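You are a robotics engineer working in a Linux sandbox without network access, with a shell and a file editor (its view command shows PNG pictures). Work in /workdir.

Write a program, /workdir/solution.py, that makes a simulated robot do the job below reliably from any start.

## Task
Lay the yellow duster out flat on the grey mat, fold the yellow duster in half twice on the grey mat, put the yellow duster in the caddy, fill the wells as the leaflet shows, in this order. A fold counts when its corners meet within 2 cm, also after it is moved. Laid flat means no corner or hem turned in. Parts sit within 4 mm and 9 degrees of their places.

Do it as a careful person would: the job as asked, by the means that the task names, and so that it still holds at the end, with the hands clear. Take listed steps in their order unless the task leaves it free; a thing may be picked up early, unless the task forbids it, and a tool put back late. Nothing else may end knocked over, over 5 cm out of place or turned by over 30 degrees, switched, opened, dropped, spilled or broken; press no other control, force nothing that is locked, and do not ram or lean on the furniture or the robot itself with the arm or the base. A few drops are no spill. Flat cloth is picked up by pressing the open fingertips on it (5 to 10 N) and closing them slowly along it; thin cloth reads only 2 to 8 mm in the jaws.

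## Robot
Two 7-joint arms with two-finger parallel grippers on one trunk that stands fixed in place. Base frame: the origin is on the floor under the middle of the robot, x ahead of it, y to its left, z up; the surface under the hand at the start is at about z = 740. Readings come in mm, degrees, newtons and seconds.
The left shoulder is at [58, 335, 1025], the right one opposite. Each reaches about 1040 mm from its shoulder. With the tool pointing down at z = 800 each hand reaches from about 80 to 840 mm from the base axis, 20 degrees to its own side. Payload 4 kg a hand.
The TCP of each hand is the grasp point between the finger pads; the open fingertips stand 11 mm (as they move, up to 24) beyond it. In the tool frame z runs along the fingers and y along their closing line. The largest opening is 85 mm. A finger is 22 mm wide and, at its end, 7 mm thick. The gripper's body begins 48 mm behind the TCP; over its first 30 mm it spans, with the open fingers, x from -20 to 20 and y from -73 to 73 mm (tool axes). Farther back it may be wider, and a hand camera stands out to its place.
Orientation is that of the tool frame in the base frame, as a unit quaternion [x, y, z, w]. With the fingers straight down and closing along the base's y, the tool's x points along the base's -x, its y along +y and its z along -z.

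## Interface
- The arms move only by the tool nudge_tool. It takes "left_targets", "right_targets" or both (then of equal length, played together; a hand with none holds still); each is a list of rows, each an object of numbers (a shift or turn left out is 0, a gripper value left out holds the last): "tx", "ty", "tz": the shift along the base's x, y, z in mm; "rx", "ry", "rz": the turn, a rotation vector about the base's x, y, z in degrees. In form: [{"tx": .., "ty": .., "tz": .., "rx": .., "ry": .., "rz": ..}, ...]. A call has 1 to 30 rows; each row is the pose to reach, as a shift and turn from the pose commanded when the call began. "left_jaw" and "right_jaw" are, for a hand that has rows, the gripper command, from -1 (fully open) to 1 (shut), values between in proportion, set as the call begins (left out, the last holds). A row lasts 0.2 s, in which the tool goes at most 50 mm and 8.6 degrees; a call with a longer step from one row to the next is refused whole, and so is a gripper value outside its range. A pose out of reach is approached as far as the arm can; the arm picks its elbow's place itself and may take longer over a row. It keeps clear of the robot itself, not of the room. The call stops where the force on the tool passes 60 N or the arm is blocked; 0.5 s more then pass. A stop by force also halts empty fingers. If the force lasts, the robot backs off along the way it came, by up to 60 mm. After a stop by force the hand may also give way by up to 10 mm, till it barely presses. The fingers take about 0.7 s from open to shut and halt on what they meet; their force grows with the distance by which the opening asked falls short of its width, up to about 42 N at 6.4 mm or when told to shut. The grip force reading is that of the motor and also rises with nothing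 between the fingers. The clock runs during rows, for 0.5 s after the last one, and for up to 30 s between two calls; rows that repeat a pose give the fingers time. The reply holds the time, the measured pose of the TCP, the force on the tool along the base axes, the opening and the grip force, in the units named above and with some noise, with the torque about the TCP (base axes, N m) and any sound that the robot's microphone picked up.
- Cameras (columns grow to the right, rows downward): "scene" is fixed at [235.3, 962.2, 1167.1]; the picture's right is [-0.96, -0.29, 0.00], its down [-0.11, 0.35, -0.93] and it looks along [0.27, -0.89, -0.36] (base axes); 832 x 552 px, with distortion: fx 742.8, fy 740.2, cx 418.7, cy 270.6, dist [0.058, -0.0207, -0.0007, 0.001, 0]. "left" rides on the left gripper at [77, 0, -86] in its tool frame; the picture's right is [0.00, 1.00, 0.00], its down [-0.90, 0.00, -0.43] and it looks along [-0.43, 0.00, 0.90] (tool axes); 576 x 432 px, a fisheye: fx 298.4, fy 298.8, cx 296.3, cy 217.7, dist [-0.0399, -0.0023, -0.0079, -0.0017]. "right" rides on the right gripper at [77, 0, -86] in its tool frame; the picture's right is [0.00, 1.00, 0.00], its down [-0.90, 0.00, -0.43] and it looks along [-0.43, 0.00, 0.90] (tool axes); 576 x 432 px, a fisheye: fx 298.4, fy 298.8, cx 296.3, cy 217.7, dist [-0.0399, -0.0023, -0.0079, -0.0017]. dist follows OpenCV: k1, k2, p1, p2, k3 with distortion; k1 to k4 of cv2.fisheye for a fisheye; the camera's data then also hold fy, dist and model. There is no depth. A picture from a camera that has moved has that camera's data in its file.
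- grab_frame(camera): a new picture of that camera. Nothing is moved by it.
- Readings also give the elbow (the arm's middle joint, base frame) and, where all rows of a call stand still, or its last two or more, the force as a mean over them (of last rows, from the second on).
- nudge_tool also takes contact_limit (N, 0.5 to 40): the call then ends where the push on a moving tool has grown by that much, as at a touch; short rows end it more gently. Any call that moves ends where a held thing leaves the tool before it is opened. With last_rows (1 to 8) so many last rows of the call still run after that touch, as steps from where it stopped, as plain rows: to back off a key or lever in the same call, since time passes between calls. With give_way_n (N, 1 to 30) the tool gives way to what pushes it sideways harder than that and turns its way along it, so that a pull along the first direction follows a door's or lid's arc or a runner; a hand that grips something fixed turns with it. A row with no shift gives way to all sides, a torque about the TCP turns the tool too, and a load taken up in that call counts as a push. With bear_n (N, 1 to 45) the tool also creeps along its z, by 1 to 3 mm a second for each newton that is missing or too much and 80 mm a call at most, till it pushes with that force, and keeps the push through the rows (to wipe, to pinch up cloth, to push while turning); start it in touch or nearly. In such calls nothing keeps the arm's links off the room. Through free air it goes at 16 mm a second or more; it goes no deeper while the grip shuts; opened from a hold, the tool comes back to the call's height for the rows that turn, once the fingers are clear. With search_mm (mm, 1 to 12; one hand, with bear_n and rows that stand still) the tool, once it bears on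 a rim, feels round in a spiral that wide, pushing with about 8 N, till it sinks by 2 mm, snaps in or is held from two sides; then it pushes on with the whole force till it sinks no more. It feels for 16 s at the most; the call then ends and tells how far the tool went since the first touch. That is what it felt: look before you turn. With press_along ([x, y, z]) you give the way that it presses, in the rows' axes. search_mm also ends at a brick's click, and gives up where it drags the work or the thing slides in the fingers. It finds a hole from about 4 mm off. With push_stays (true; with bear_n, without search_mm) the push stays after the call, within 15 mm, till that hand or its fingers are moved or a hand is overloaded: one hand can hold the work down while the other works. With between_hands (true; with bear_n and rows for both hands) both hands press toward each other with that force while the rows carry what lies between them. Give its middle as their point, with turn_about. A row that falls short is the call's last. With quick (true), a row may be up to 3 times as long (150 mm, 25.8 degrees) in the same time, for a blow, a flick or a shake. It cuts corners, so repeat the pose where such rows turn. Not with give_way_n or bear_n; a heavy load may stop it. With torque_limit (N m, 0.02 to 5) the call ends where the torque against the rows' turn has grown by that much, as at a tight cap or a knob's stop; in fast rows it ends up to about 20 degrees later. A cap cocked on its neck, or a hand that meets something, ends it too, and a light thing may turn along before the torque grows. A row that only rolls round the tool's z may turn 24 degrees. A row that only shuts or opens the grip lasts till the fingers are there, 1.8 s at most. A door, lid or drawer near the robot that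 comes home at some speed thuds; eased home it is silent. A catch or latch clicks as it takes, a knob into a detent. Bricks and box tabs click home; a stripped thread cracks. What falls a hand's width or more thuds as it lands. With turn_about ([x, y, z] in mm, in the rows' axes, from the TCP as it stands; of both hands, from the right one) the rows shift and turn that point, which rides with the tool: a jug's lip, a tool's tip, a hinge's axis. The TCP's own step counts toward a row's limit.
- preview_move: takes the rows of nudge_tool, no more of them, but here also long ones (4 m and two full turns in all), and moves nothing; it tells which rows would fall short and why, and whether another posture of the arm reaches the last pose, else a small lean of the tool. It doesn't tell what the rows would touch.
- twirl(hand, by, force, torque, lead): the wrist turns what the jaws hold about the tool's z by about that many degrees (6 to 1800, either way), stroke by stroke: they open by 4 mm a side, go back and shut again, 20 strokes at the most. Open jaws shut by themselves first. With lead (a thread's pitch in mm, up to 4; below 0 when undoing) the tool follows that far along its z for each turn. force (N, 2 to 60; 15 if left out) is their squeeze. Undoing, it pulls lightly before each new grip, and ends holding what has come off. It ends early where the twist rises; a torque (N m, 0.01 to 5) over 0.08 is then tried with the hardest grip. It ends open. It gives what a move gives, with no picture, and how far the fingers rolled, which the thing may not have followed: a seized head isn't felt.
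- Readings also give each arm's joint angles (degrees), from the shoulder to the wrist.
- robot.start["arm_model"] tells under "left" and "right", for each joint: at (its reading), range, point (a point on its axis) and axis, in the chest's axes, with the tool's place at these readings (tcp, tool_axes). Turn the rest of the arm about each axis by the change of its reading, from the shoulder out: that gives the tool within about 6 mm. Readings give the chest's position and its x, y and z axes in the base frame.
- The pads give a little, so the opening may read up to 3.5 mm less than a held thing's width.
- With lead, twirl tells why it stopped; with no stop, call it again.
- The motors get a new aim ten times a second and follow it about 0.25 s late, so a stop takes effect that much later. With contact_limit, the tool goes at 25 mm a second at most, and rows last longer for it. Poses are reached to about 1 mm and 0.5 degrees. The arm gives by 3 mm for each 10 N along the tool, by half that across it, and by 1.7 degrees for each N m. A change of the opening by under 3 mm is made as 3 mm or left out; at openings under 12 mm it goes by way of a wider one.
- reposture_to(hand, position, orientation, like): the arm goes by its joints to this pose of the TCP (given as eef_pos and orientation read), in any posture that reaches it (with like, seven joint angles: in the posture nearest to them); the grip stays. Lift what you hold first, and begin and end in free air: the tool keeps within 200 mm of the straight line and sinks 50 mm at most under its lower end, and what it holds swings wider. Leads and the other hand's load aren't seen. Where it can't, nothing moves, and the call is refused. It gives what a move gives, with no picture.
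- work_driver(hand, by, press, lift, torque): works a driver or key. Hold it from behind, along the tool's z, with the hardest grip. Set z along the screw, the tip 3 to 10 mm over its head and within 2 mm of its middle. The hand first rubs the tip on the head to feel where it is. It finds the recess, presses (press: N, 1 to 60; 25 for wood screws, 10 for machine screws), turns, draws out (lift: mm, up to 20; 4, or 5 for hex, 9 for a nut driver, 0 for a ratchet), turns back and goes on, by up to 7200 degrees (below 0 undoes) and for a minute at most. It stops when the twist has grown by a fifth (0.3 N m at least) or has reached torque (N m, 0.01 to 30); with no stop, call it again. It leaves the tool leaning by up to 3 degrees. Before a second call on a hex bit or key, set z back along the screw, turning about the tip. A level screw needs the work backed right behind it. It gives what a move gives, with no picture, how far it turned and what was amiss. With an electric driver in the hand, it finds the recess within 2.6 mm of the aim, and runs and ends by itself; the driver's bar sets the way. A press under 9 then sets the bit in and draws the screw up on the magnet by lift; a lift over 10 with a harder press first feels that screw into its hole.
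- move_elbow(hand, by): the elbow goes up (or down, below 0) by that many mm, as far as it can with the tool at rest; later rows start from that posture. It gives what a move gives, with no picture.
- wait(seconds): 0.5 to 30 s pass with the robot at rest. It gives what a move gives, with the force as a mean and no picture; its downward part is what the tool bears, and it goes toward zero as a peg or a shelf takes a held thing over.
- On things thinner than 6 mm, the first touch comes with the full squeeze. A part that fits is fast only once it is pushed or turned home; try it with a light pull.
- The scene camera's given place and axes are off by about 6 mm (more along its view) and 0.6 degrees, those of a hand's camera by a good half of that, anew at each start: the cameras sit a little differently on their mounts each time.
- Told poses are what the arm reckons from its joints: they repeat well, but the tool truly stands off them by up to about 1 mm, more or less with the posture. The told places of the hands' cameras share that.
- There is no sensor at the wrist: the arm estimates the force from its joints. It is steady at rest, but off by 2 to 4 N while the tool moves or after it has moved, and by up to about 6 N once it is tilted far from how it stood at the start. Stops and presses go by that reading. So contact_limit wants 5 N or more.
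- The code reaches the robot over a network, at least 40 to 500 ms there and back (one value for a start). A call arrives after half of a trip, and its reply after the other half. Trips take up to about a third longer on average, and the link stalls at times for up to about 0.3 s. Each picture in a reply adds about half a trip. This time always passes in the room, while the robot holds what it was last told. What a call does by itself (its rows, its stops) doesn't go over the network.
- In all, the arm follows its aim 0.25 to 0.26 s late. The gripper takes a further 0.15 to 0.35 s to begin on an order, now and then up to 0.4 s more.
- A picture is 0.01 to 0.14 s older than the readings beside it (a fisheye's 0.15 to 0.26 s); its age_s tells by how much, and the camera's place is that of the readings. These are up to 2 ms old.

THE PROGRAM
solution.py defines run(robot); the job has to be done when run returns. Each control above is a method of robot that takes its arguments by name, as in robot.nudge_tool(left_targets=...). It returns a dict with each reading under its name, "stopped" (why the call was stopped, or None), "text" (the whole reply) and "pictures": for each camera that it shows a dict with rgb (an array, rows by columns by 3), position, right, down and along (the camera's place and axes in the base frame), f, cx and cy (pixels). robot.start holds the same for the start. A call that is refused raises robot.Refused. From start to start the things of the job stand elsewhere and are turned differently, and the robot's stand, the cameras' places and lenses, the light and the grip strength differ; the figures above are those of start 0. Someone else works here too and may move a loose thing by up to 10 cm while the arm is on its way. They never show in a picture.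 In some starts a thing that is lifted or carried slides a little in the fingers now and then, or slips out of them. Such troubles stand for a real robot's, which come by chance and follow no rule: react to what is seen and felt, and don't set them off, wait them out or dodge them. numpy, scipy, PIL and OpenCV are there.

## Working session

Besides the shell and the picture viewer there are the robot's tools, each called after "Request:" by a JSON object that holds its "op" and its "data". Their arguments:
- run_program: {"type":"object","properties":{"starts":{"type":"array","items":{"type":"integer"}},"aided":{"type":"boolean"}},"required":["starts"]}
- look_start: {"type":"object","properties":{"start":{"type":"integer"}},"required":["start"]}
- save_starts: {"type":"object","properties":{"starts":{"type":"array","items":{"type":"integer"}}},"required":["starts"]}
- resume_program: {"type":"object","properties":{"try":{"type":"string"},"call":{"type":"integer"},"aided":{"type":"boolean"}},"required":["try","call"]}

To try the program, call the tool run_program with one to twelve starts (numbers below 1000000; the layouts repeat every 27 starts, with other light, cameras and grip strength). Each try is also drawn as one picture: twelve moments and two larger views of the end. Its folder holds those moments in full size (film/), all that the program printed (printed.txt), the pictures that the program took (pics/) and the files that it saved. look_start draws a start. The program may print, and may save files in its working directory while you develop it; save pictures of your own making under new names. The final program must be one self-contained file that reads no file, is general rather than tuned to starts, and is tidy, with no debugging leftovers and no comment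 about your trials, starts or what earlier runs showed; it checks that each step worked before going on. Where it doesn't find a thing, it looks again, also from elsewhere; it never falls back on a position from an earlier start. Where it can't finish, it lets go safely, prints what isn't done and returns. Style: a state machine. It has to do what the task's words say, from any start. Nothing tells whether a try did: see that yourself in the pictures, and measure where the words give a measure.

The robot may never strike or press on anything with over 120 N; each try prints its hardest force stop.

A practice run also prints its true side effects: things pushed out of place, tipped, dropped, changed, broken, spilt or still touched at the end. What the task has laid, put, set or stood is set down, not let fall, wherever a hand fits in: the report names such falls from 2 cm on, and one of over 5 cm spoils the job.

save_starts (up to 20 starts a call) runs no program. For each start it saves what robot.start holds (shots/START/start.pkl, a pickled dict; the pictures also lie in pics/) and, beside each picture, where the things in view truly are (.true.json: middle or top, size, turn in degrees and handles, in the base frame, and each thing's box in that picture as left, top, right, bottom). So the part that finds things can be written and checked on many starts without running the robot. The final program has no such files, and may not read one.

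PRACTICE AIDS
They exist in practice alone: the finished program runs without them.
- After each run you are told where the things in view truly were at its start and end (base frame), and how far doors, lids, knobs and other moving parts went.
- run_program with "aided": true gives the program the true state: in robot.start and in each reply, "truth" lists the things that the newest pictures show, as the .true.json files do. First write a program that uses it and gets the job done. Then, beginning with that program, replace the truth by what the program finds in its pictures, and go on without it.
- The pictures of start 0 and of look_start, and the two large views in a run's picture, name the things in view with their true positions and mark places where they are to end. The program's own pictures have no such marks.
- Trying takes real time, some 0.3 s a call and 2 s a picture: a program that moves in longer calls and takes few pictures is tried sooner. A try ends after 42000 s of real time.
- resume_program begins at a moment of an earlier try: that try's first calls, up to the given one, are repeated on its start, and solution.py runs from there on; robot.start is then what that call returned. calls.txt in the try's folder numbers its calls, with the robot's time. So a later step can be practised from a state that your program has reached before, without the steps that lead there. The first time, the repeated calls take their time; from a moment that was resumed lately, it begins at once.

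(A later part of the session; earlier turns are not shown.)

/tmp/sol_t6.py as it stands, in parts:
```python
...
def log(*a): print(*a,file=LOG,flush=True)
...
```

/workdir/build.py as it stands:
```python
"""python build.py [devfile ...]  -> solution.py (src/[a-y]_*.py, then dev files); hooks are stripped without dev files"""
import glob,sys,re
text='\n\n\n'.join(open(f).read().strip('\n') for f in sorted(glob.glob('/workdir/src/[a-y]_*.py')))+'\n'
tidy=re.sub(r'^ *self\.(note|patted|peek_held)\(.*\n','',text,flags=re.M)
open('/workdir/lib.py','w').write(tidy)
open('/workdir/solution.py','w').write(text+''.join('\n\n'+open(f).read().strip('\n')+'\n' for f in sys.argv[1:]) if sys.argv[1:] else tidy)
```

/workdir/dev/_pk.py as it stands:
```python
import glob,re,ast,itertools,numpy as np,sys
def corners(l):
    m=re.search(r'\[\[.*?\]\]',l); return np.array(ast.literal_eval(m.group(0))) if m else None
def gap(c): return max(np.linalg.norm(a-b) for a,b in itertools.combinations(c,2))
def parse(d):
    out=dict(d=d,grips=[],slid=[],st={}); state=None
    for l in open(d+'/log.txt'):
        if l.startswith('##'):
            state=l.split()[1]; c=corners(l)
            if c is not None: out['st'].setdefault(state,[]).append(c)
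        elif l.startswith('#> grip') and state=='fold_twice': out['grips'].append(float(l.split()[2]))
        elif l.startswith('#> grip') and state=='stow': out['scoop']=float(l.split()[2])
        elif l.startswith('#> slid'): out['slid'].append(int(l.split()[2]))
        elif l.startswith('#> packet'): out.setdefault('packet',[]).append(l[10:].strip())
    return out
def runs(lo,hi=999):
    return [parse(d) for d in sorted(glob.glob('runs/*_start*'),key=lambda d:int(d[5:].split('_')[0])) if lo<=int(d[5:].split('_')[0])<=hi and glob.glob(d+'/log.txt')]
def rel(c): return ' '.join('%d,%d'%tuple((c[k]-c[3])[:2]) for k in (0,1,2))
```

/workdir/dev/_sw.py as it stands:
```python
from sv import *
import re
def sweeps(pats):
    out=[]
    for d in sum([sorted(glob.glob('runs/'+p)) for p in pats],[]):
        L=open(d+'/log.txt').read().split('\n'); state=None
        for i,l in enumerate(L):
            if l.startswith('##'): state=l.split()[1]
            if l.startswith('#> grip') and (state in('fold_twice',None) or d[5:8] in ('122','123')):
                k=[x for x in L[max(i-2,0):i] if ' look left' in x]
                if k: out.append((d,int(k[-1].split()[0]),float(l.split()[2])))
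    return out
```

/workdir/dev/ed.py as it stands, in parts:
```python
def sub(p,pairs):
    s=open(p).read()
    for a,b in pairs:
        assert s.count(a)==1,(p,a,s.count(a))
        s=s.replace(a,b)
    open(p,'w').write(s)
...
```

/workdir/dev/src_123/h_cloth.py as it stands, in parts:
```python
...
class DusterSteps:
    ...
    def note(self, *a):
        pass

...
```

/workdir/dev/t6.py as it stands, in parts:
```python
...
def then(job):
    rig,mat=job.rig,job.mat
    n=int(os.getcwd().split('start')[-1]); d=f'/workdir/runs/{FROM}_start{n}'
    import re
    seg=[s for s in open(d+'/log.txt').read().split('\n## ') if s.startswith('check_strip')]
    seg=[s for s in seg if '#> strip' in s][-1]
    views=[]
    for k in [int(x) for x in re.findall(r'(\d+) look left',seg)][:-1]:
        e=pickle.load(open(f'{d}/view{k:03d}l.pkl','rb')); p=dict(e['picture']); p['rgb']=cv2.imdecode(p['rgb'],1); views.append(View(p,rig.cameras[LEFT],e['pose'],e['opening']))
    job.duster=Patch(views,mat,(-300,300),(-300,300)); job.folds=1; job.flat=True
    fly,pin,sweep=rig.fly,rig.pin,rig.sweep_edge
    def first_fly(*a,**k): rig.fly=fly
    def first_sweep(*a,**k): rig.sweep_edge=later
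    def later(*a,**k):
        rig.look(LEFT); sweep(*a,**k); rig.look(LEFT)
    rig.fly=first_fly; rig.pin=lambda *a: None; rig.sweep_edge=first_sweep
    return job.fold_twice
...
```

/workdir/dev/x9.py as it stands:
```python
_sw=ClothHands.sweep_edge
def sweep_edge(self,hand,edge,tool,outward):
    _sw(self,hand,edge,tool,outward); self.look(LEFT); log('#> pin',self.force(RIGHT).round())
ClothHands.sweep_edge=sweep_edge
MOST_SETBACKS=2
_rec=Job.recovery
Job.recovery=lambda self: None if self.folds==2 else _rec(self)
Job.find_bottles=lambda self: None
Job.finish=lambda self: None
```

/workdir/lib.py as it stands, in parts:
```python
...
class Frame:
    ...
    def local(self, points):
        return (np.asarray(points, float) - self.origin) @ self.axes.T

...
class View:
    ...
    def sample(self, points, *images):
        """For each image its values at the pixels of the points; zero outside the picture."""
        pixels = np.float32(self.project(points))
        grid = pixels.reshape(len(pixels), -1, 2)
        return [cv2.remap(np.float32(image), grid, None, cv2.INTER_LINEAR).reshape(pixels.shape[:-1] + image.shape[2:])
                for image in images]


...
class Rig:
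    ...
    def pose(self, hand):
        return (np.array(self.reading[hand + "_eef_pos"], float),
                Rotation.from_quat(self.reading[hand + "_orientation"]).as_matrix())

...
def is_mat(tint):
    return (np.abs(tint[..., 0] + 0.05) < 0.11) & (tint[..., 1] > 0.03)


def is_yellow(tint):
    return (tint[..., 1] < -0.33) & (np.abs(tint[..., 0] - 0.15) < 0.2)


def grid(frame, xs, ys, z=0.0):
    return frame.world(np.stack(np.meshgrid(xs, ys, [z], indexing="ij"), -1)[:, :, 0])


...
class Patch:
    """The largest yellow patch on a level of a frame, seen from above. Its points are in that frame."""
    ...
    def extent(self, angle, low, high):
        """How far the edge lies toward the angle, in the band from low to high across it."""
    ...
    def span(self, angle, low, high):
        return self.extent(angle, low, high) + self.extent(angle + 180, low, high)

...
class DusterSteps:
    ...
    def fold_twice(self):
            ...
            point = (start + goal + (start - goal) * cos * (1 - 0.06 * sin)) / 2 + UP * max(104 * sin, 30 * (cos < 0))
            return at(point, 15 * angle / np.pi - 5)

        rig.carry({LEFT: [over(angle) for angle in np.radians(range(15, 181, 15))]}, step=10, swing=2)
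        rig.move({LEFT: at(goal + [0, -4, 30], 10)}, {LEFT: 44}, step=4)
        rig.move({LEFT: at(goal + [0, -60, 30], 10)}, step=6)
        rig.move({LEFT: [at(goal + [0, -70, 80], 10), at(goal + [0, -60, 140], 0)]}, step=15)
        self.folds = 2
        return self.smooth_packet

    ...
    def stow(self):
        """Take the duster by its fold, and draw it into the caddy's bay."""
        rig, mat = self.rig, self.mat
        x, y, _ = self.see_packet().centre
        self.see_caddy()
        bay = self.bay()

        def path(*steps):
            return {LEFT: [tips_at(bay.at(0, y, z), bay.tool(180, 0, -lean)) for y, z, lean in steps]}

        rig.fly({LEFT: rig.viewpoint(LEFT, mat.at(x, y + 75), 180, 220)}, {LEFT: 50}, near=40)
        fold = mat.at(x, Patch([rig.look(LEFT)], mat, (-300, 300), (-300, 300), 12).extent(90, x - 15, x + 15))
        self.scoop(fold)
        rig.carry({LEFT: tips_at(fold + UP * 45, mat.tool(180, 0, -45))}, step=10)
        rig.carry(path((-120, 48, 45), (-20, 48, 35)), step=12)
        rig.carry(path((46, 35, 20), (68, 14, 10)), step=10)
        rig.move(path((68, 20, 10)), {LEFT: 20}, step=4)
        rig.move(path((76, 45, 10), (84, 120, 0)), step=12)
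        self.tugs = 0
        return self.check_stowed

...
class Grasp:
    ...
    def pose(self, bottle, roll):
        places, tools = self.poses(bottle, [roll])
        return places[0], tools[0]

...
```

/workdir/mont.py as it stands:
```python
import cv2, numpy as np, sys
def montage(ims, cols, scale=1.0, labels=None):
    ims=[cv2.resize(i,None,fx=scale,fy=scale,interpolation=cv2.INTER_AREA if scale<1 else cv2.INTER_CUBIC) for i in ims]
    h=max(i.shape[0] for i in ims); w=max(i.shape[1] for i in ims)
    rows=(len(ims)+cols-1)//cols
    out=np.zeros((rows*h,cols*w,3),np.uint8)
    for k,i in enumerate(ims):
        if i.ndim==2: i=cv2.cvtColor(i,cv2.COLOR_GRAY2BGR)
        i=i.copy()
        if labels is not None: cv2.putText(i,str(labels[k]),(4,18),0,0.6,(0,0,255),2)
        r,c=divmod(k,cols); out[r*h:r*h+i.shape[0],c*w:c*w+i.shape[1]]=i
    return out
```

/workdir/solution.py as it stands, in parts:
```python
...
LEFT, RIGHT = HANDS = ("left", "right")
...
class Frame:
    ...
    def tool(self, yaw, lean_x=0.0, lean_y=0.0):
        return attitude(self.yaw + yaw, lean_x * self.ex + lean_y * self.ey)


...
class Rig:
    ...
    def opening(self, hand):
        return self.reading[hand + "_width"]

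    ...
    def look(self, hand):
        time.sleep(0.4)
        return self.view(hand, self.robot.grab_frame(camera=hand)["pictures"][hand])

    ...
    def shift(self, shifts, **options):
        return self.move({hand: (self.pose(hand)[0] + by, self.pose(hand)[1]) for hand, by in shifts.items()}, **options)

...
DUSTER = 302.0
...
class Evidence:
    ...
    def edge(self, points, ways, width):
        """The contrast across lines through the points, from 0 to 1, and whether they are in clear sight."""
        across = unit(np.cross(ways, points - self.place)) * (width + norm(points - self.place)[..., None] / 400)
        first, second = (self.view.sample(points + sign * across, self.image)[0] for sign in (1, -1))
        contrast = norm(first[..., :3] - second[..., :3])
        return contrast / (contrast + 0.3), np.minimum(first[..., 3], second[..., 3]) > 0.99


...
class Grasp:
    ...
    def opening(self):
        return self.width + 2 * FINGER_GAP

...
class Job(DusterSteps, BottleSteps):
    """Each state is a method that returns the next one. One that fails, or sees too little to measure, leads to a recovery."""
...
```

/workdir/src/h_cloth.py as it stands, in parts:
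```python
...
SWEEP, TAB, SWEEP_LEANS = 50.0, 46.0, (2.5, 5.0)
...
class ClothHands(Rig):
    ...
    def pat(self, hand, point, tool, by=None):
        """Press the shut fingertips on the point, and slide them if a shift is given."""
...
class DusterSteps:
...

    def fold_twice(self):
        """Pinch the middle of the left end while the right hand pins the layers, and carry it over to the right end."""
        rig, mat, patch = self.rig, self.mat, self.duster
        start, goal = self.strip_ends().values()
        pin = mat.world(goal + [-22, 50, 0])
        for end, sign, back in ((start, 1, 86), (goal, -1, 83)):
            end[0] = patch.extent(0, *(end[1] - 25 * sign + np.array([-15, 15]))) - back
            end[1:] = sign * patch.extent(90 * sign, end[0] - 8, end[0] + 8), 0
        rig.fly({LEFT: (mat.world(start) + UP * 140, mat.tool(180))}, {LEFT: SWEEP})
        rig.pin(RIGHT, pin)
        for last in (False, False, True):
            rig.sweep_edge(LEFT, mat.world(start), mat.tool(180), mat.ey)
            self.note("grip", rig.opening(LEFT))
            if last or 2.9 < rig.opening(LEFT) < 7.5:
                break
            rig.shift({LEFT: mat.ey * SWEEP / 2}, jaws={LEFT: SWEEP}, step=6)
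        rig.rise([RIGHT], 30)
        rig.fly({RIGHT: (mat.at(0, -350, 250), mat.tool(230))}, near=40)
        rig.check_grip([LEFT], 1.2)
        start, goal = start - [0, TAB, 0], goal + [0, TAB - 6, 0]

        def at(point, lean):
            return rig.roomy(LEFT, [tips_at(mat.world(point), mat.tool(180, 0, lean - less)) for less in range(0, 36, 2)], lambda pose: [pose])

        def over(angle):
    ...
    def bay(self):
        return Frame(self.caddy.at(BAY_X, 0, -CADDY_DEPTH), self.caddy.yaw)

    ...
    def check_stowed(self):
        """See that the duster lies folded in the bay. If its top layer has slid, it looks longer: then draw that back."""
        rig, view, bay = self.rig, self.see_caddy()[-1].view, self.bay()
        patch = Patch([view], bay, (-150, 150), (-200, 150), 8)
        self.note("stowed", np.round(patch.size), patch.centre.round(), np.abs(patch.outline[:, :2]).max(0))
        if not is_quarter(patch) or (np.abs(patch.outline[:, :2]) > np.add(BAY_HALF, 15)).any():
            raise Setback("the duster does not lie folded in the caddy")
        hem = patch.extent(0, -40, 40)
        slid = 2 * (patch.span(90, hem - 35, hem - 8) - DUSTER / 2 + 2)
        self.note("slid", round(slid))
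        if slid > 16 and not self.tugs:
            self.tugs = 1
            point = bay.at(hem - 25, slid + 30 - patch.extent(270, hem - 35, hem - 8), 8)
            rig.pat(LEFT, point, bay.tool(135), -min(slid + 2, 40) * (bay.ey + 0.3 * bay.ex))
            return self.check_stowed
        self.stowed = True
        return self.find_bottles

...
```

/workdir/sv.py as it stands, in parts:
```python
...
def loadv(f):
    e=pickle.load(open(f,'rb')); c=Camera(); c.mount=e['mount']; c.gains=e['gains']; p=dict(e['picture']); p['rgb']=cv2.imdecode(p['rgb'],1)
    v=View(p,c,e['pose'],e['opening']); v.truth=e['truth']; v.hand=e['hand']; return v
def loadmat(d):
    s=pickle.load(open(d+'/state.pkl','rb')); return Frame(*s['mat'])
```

View /workdir/v/a.png

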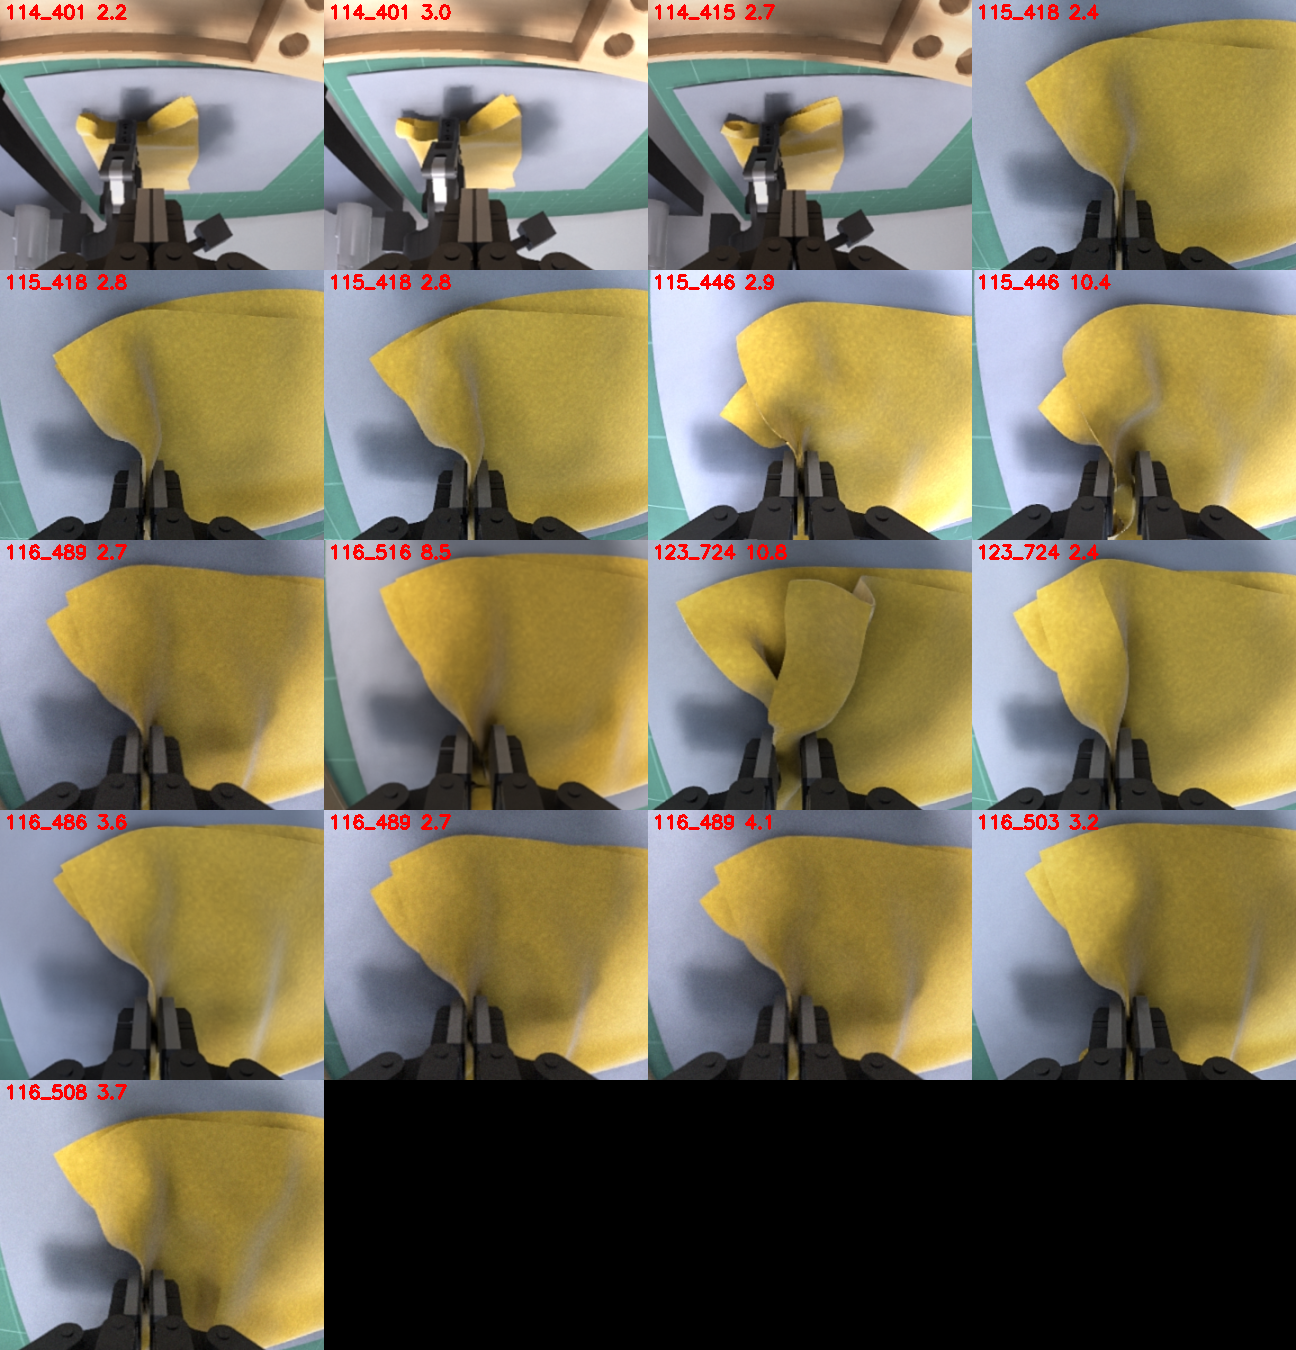

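```bash
cd /workdir; python - <<'E'
exec(open('dev/_sw.py').read())
S=[s for s in sweeps(['11[5-6]_*','123_*'])]
out=[]
for d,n,w in S:
    v=loadv(f'{d}/view{n:03d}l.pkl'); mat=loadmat(d)
    tip=mat.local(v.pose[0]+v.pose[1][:,2]*24)
    pts=grid(mat,tip[0]+np.arange(-10,11,2.),tip[1]+np.arange(22,40,2.),1)
    tint,clear=v.sample(pts,v.tint,v.clear)
    out.append((d[-3:],w,round(float((clear>.99).mean()),2),round(float(is_yellow(tint)[clear>.99].mean()),2),round(float(is_mat(tint)[clear>.99].mean()),2)))
print(out)
# cloth side as a control
out=[]
for d,n,w in S:
    v=loadv(f'{d}/view{n:03d}l.pkl'); mat=loadmat(d)
    tip=mat.local(v.pose[0]+v.pose[1][:,2]*24)
    pts=grid(mat,tip[0]+np.arange(-10,11,2.),tip[1]-np.arange(22,40,2.),1)
    tint,clear=v.sample(pts,v.tint,v.clear)
    out.append(round(float(is_yellow(tint)[clear>.99].mean()),2))
print(out)
E
```

```text
[('401', 3.3, 0.95, 0.0, 1.0), ('414', 3.9, 0.96, 0.0, 1.0), ('418', 2.4, 0.95, 0.0, 1.0), ('418', 2.8, 0.97, 0.0, 1.0), ('418', 2.8, 0.95, 0.0, 1.0), ('423', 3.6, 0.93, 0.0, 1.0), ('432', 3.6, 0.97, 0.0, 1.0), ('438', 3.2, 0.98, 0.0, 1.0), ('443', 4.3, 0.93, 0.0, 1.0), ('446', 2.9, 0.94, 0.0, 1.0), ('446', 10.4, 0.76, 0.0, 1.0), ('449', 3.2, 0.98, 0.0, 1.0), ('453', 3.2, 0.93, 0.0, 1.0), ('454', 3.2, 0.96, 0.0, 1.0), ('458', 3.3, 0.95, 0.0, 1.0), ('486', 3.6, 0.95, 0.0, 1.0), ('489', 2.7, 0.95, 0.0, 1.0), ('489', 4.1, 0.92, 0.0, 1.0), ('503', 3.2, 0.97, 0.0, 1.0), ('508', 3.7, 0.94, 0.0, 1.0), ('513', 3.6, 0.95, 0.0, 1.0), ('516', 8.5, 0.85, 0.0, 1.0), ('530', 4.4, 0.96, 0.0, 1.0), ('535', 3.5, 0.95, 0.0, 1.0), ('540', 3.2, 0.97, 0.0, 1.0), ('543', 3.4, 0.93, 0.0, 1.0), ('557', 3.6, 0.93, 0.0, 1.0), ('562', 3.2, 0.89, 0.0, 1.0), ('724', 10.8, 0.7, 0.0, 1.0), ('724', 2.4, 0.93, 0.0, 1.0)]
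[1.0, 1.0, 1.0, 1.0, 1.0, 1.0, 1.0, 1.0, 1.0, 1.0, 1.0, 1.0, 1.0, 1.0, 0.95, 1.0, 1.0, 1.0, 1.0, 1.0, 1.0, 1.0, 1.0, 1.0, 1.0, 1.0, 1.0, 1.0, 1.0, 1.0]
```

```bash
cd /workdir; python - <<'E'
from sv import *
import re
exec(open('dev/_pk.py').read())
rows=[]
for r in runs(103):
    s=r['st']; d=r['d']
    if 'check_stowed' not in s or 'smooth_packet' not in s: continue
    L=open(d+'/log.txt').read(); seg=L[L.index('## stow'):]; seg=seg[:seg.index('#> packet')]
    ks=[int(x) for x in re.findall(r'(\d+) look left',seg)]; mat=loadmat(d)
    try:
        p=Patch([loadv(f'{d}/view{k:03d}l.pkl') for k in ks],mat,(-300,300),(-300,300),8); hem=p.extent(0,p.centre[1]-40,p.centre[1]+40)
        sl=2*(p.span(90,hem-35,hem-8)-149)
    except Exception as e: print(d,e); continue
    c=s['stow'][0]; y=(c-c[3])[:,1]; c2=s['check_stowed'][0]; y2=(c2-c2[3])[:,1]
    rows.append((sl,y[2]-2*y.min()))
    if d[5:8]>='107' and r['slid']: print(d[5:].replace('start',''),round(sl),y[:3],y[2]-2*y.min(),'->',r['slid'][0],y2[:3],'d',round(r['slid'][0]-sl),'gap',round(gap(c2)))
a=np.array(rows); ok=np.abs(a[:,1])<50; print(np.median(a[ok,1]-a[ok,0]),np.std(a[ok,1]-a[ok,0]))
E
```

```text
107_433 21 [-10  76  19] 39 -> 41 [-9 84 33] d 20 gap 98
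107_413 -29 [-12  33  98] 122 -> -17 [-11  25  -9] d 12 gap 85
107_418 8 [ -4 -19 -12] 26 -> 4 [-3 -3  4] d -4 gap 18
107_417 1 [ -5 -34 -15] 53 -> 48 [ -3 -29  -2] d 47 gap 35
107_415 -5 [-7 -6 -5] 9 -> -1 [-4  1  3] d 4 gap 14
107_411 -2 [ -6  -9 -11] 11 -> 0 [-4  2  1] d 2 gap 12
107_423 5 [ -6 -20 -15] 25 -> 2 [-5 -4  0] d -3 gap 14
107_412 -20 [-12  53 115] 139 -> 17 [-16  49   5] d 37 gap 80
107_416 1 [ -7 -13 -14] 14 -> 4 [-5  2  4] d 3 gap 17
114_433 11 [-16  -6   0] 32 -> 18 [-13  -4   6] d 7 gap 22
114_415 5 [ -9 -11   2] 24 -> 4 [-8 -5  5] d -1 gap 17
114_418 26 [ 13 -21  -2] 40 -> 29 [ 14 -19   4] d 3 gap 37
114_411 -4 [  1 -10  -4] 16 -> 0 [-3 -3  2] d 4 gap 13
114_414 -4 [ -1 -11  -5] 17 -> 0 [-1 -2  5] d 4 gap 17
114_416 6 [-10 -14  -5] 23 -> 1 [-7 -4  4] d -5 gap 14
114_423 19 [ -2 -19  -4] 34 -> 8 [-1 -8  5] d -11 gap 22
114_408 -8 [-6 -4  1] 13 -> 0 [-4  0  5] d 8 gap 15
114_412 1 [-6 -2  0] 12 -> 3 [-5  1  5] d 2 gap 15
114_435 5 [-12  -5  -3] 21 -> 4 [-5  4  7] d -1 gap 17
114_401 22 [  8 -21  -5] 37 -> 30 [ 11 -17   2] d 8 gap 37
114_413 -2 [ -3 -10  -3] 17 -> -1 [-4 -2  4] d 1 gap 15
115_446 -2 [-21 -12 -22] 22 -> 14 [-15  -4  -7] d 16 gap 25
115_449 6 [-22 -21 -16] 28 -> 17 [-16  -8  -1] d 11 gap 19
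115_418 10 [ -6 -14  -5] 23 -> -2 [-5 -5  2] d -12 gap 16
115_453 -2 [-8 -6 -6] 10 -> 2 [-6  4  3] d 4 gap 15
115_443 2 [-15 -15 -14] 16 -> 4 [-7  0  3] d 2 gap 18
115_454 -1 [-18 -16 -17] 19 -> 6 [-8  0  1] d 7 gap 17
115_432 0 [-15 -14 -12] 18 -> 10 [-10  -2   1] d 10 gap 17
115_401 0 [-16 -14 -13] 19 -> 7 [-11  -2   0] d 7 gap 16
115_438 1 [-13 -11  -9] 17 -> 10 [-11  -2   0] d 9 gap 17
115_458 2 [-12  -9  -7] 17 -> 4 [-6  3  5] d 2 gap 16
115_423 1 [-13  -9  -8] 18 -> 5 [-8  1  3] d 4 gap 18
115_414 5 [-12 -13  -7] 19 -> 6 [-8 -3  3] d 1 gap 16
116_535 2 [-15 -14 -10] 20 -> 4 [-9 -2  1] d 2 gap 14
116_562 2 [-13 -16 -13] 19 -> 9 [-9 -3  0] d 7 gap 16
116_516 -4 [-7  2  1] 15 -> -2 [-3  7  6] d 2 gap 13
116_543 6 [-14 -12  -6] 22 -> 8 [-8 -2  5] d 2 gap 17
116_508 9 [-13 -15  -6] 24 -> 10 [-12  -7   1] d 1 gap 17
116_513 8 [-13 -15  -9] 21 -> 7 [-9 -4  2] d -1 gap 17
116_557 4 [-14  -6  -2] 26 -> 6 [-9  1  5] d 2 gap 18
116_540 2 [-16 -18 -16] 20 -> 6 [-8 -2  0] d 4 gap 15
116_503 2 [-17 -17 -14] 20 -> 10 [-12  -5  -1] d 8 gap 18
116_530 1 [-13 -11  -8] 18 -> 4 [-6 -1  2] d 3 gap 12
116_486 10 [-16 -21 -12] 30 -> 9 [-9 -5  3] d -1 gap 18
116_489 7 [-20 -14 -11] 29 -> 12 [-13  -6   0] d 5 gap 16
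121_714 0 [-12  -8  -4] 20 -> 0 [-5  3  7] d 0 gap 16
121_706 10 [-17  -7 -12] 22 -> 22 [-13  11   5] d 12 gap 60
121_710 6 [-14 -16 -11] 21 -> 2 [-7 -2  1] d -4 gap 15
121_702 2 [-16 -13  -9] 23 -> 12 [-11  -3   0] d 10 gap 16
121_716 2 [-16 -11  -7] 25 -> 9 [-11  -2   3] d 7 gap 18
121_718 11 [-11 -20 -13] 27 -> 1 [-6 -3  3] d -10 gap 12
121_720 4 [-14  -2  -1] 27 -> 11 [-10   5   7] d 7 gap 20
121_722 4 [-16 -12  -7] 25 -> 7 [-10  -1   4] d 3 gap 18
121_708 0 [ -1 -10  -5] 15 -> -2 [-3  0  3] d -2 gap 12
121_712 8 [-16  -4  -4] 28 -> 10 [-12   0   2] d 2 gap 17
17.0 3.4905005013608004
```

```bash
cd /workdir; python - <<'E'
exec(open('dev/ed.py').read())
sub('src/h_cloth.py',[
('''    def fold_twice(self):''','''    def has_all_layers(self, edge):
        """Whether the left hand's grip is as thick as the layers, and has left the mat bare where their edge was."""
        view = self.rig.look(LEFT)
        tint, clear = view.sample(grid(self.mat, edge[0] + np.arange(-10, 11), edge[1] - np.arange(6, 23), 1), view.tint, view.clear)
        self.note("grip", self.rig.opening(LEFT), (is_yellow(tint) * clear).mean())
        return 1.6 < self.rig.opening(LEFT) < 9.5 and (is_yellow(tint) * clear).mean() < 0.3

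    def fold_twice(self):'''),
('''            self.note("grip", rig.opening(LEFT))
            if last or 2.9 < rig.opening(LEFT) < 7.5:
                break
            rig.shift({LEFT: mat.ey * SWEEP / 2}, jaws={LEFT: SWEEP}, step=6)
''','''            if last or self.has_all_layers(start):
                break
            rig.shift({LEFT: mat.ey * SWEEP / 2}, jaws={LEFT: SWEEP}, step=6)
            start, goal = start + [6, 0, 0], goal + [6, 0, 0]
'''),
('''        """See that the duster lies folded in the bay. If its top layer has slid, it looks longer: then draw that back."""''',
 '''        """See that the duster lies folded in the bay, and smooth its top layer back: the longer it looks, the more that has slid."""'''),
('''        slid = 2 * (patch.span(90, hem - 35, hem - 8) - DUSTER / 2 + 2)
        self.note("slid", round(slid))
        if slid > 16 and not self.tugs:
            self.tugs = 1
            point = bay.at(hem - 25, slid + 30 - patch.extent(270, hem - 35, hem - 8), 8)
            rig.pat(LEFT, point, bay.tool(135), -min(slid + 2, 40) * (bay.ey + 0.3 * bay.ex))
            return self.check_stowed
''','''        slid = np.clip(2 * patch.span(90, hem - 35, hem - 8) - DUSTER - 6, 6, 30)
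        self.note("slid", round(2 * patch.span(90, hem - 35, hem - 8) - DUSTER + 4))
        if not self.tugs:
            self.tugs = 1
            point = bay.at(hem - 25, slid + 30 - patch.extent(270, hem - 35, hem - 8), 8)
            rig.pat(LEFT, point, bay.tool(135), -slid * bay.ey)
            return self.check_stowed
'''),
])
open('dev/x9.py','w').write('''MOST_SETBACKS=2
_rec=Job.recovery
Job.recovery=lambda self: None if self.folds==2 else _rec(self)
Job.find_bottles=lambda self: None
Job.finish=lambda self: None
Job.patted=lambda self: None
''')
E
python build.py dev/log.py dev/x9.py; python -c "import ast;ast.parse(open('solution.py').read())"
```

```text
(no output)
```

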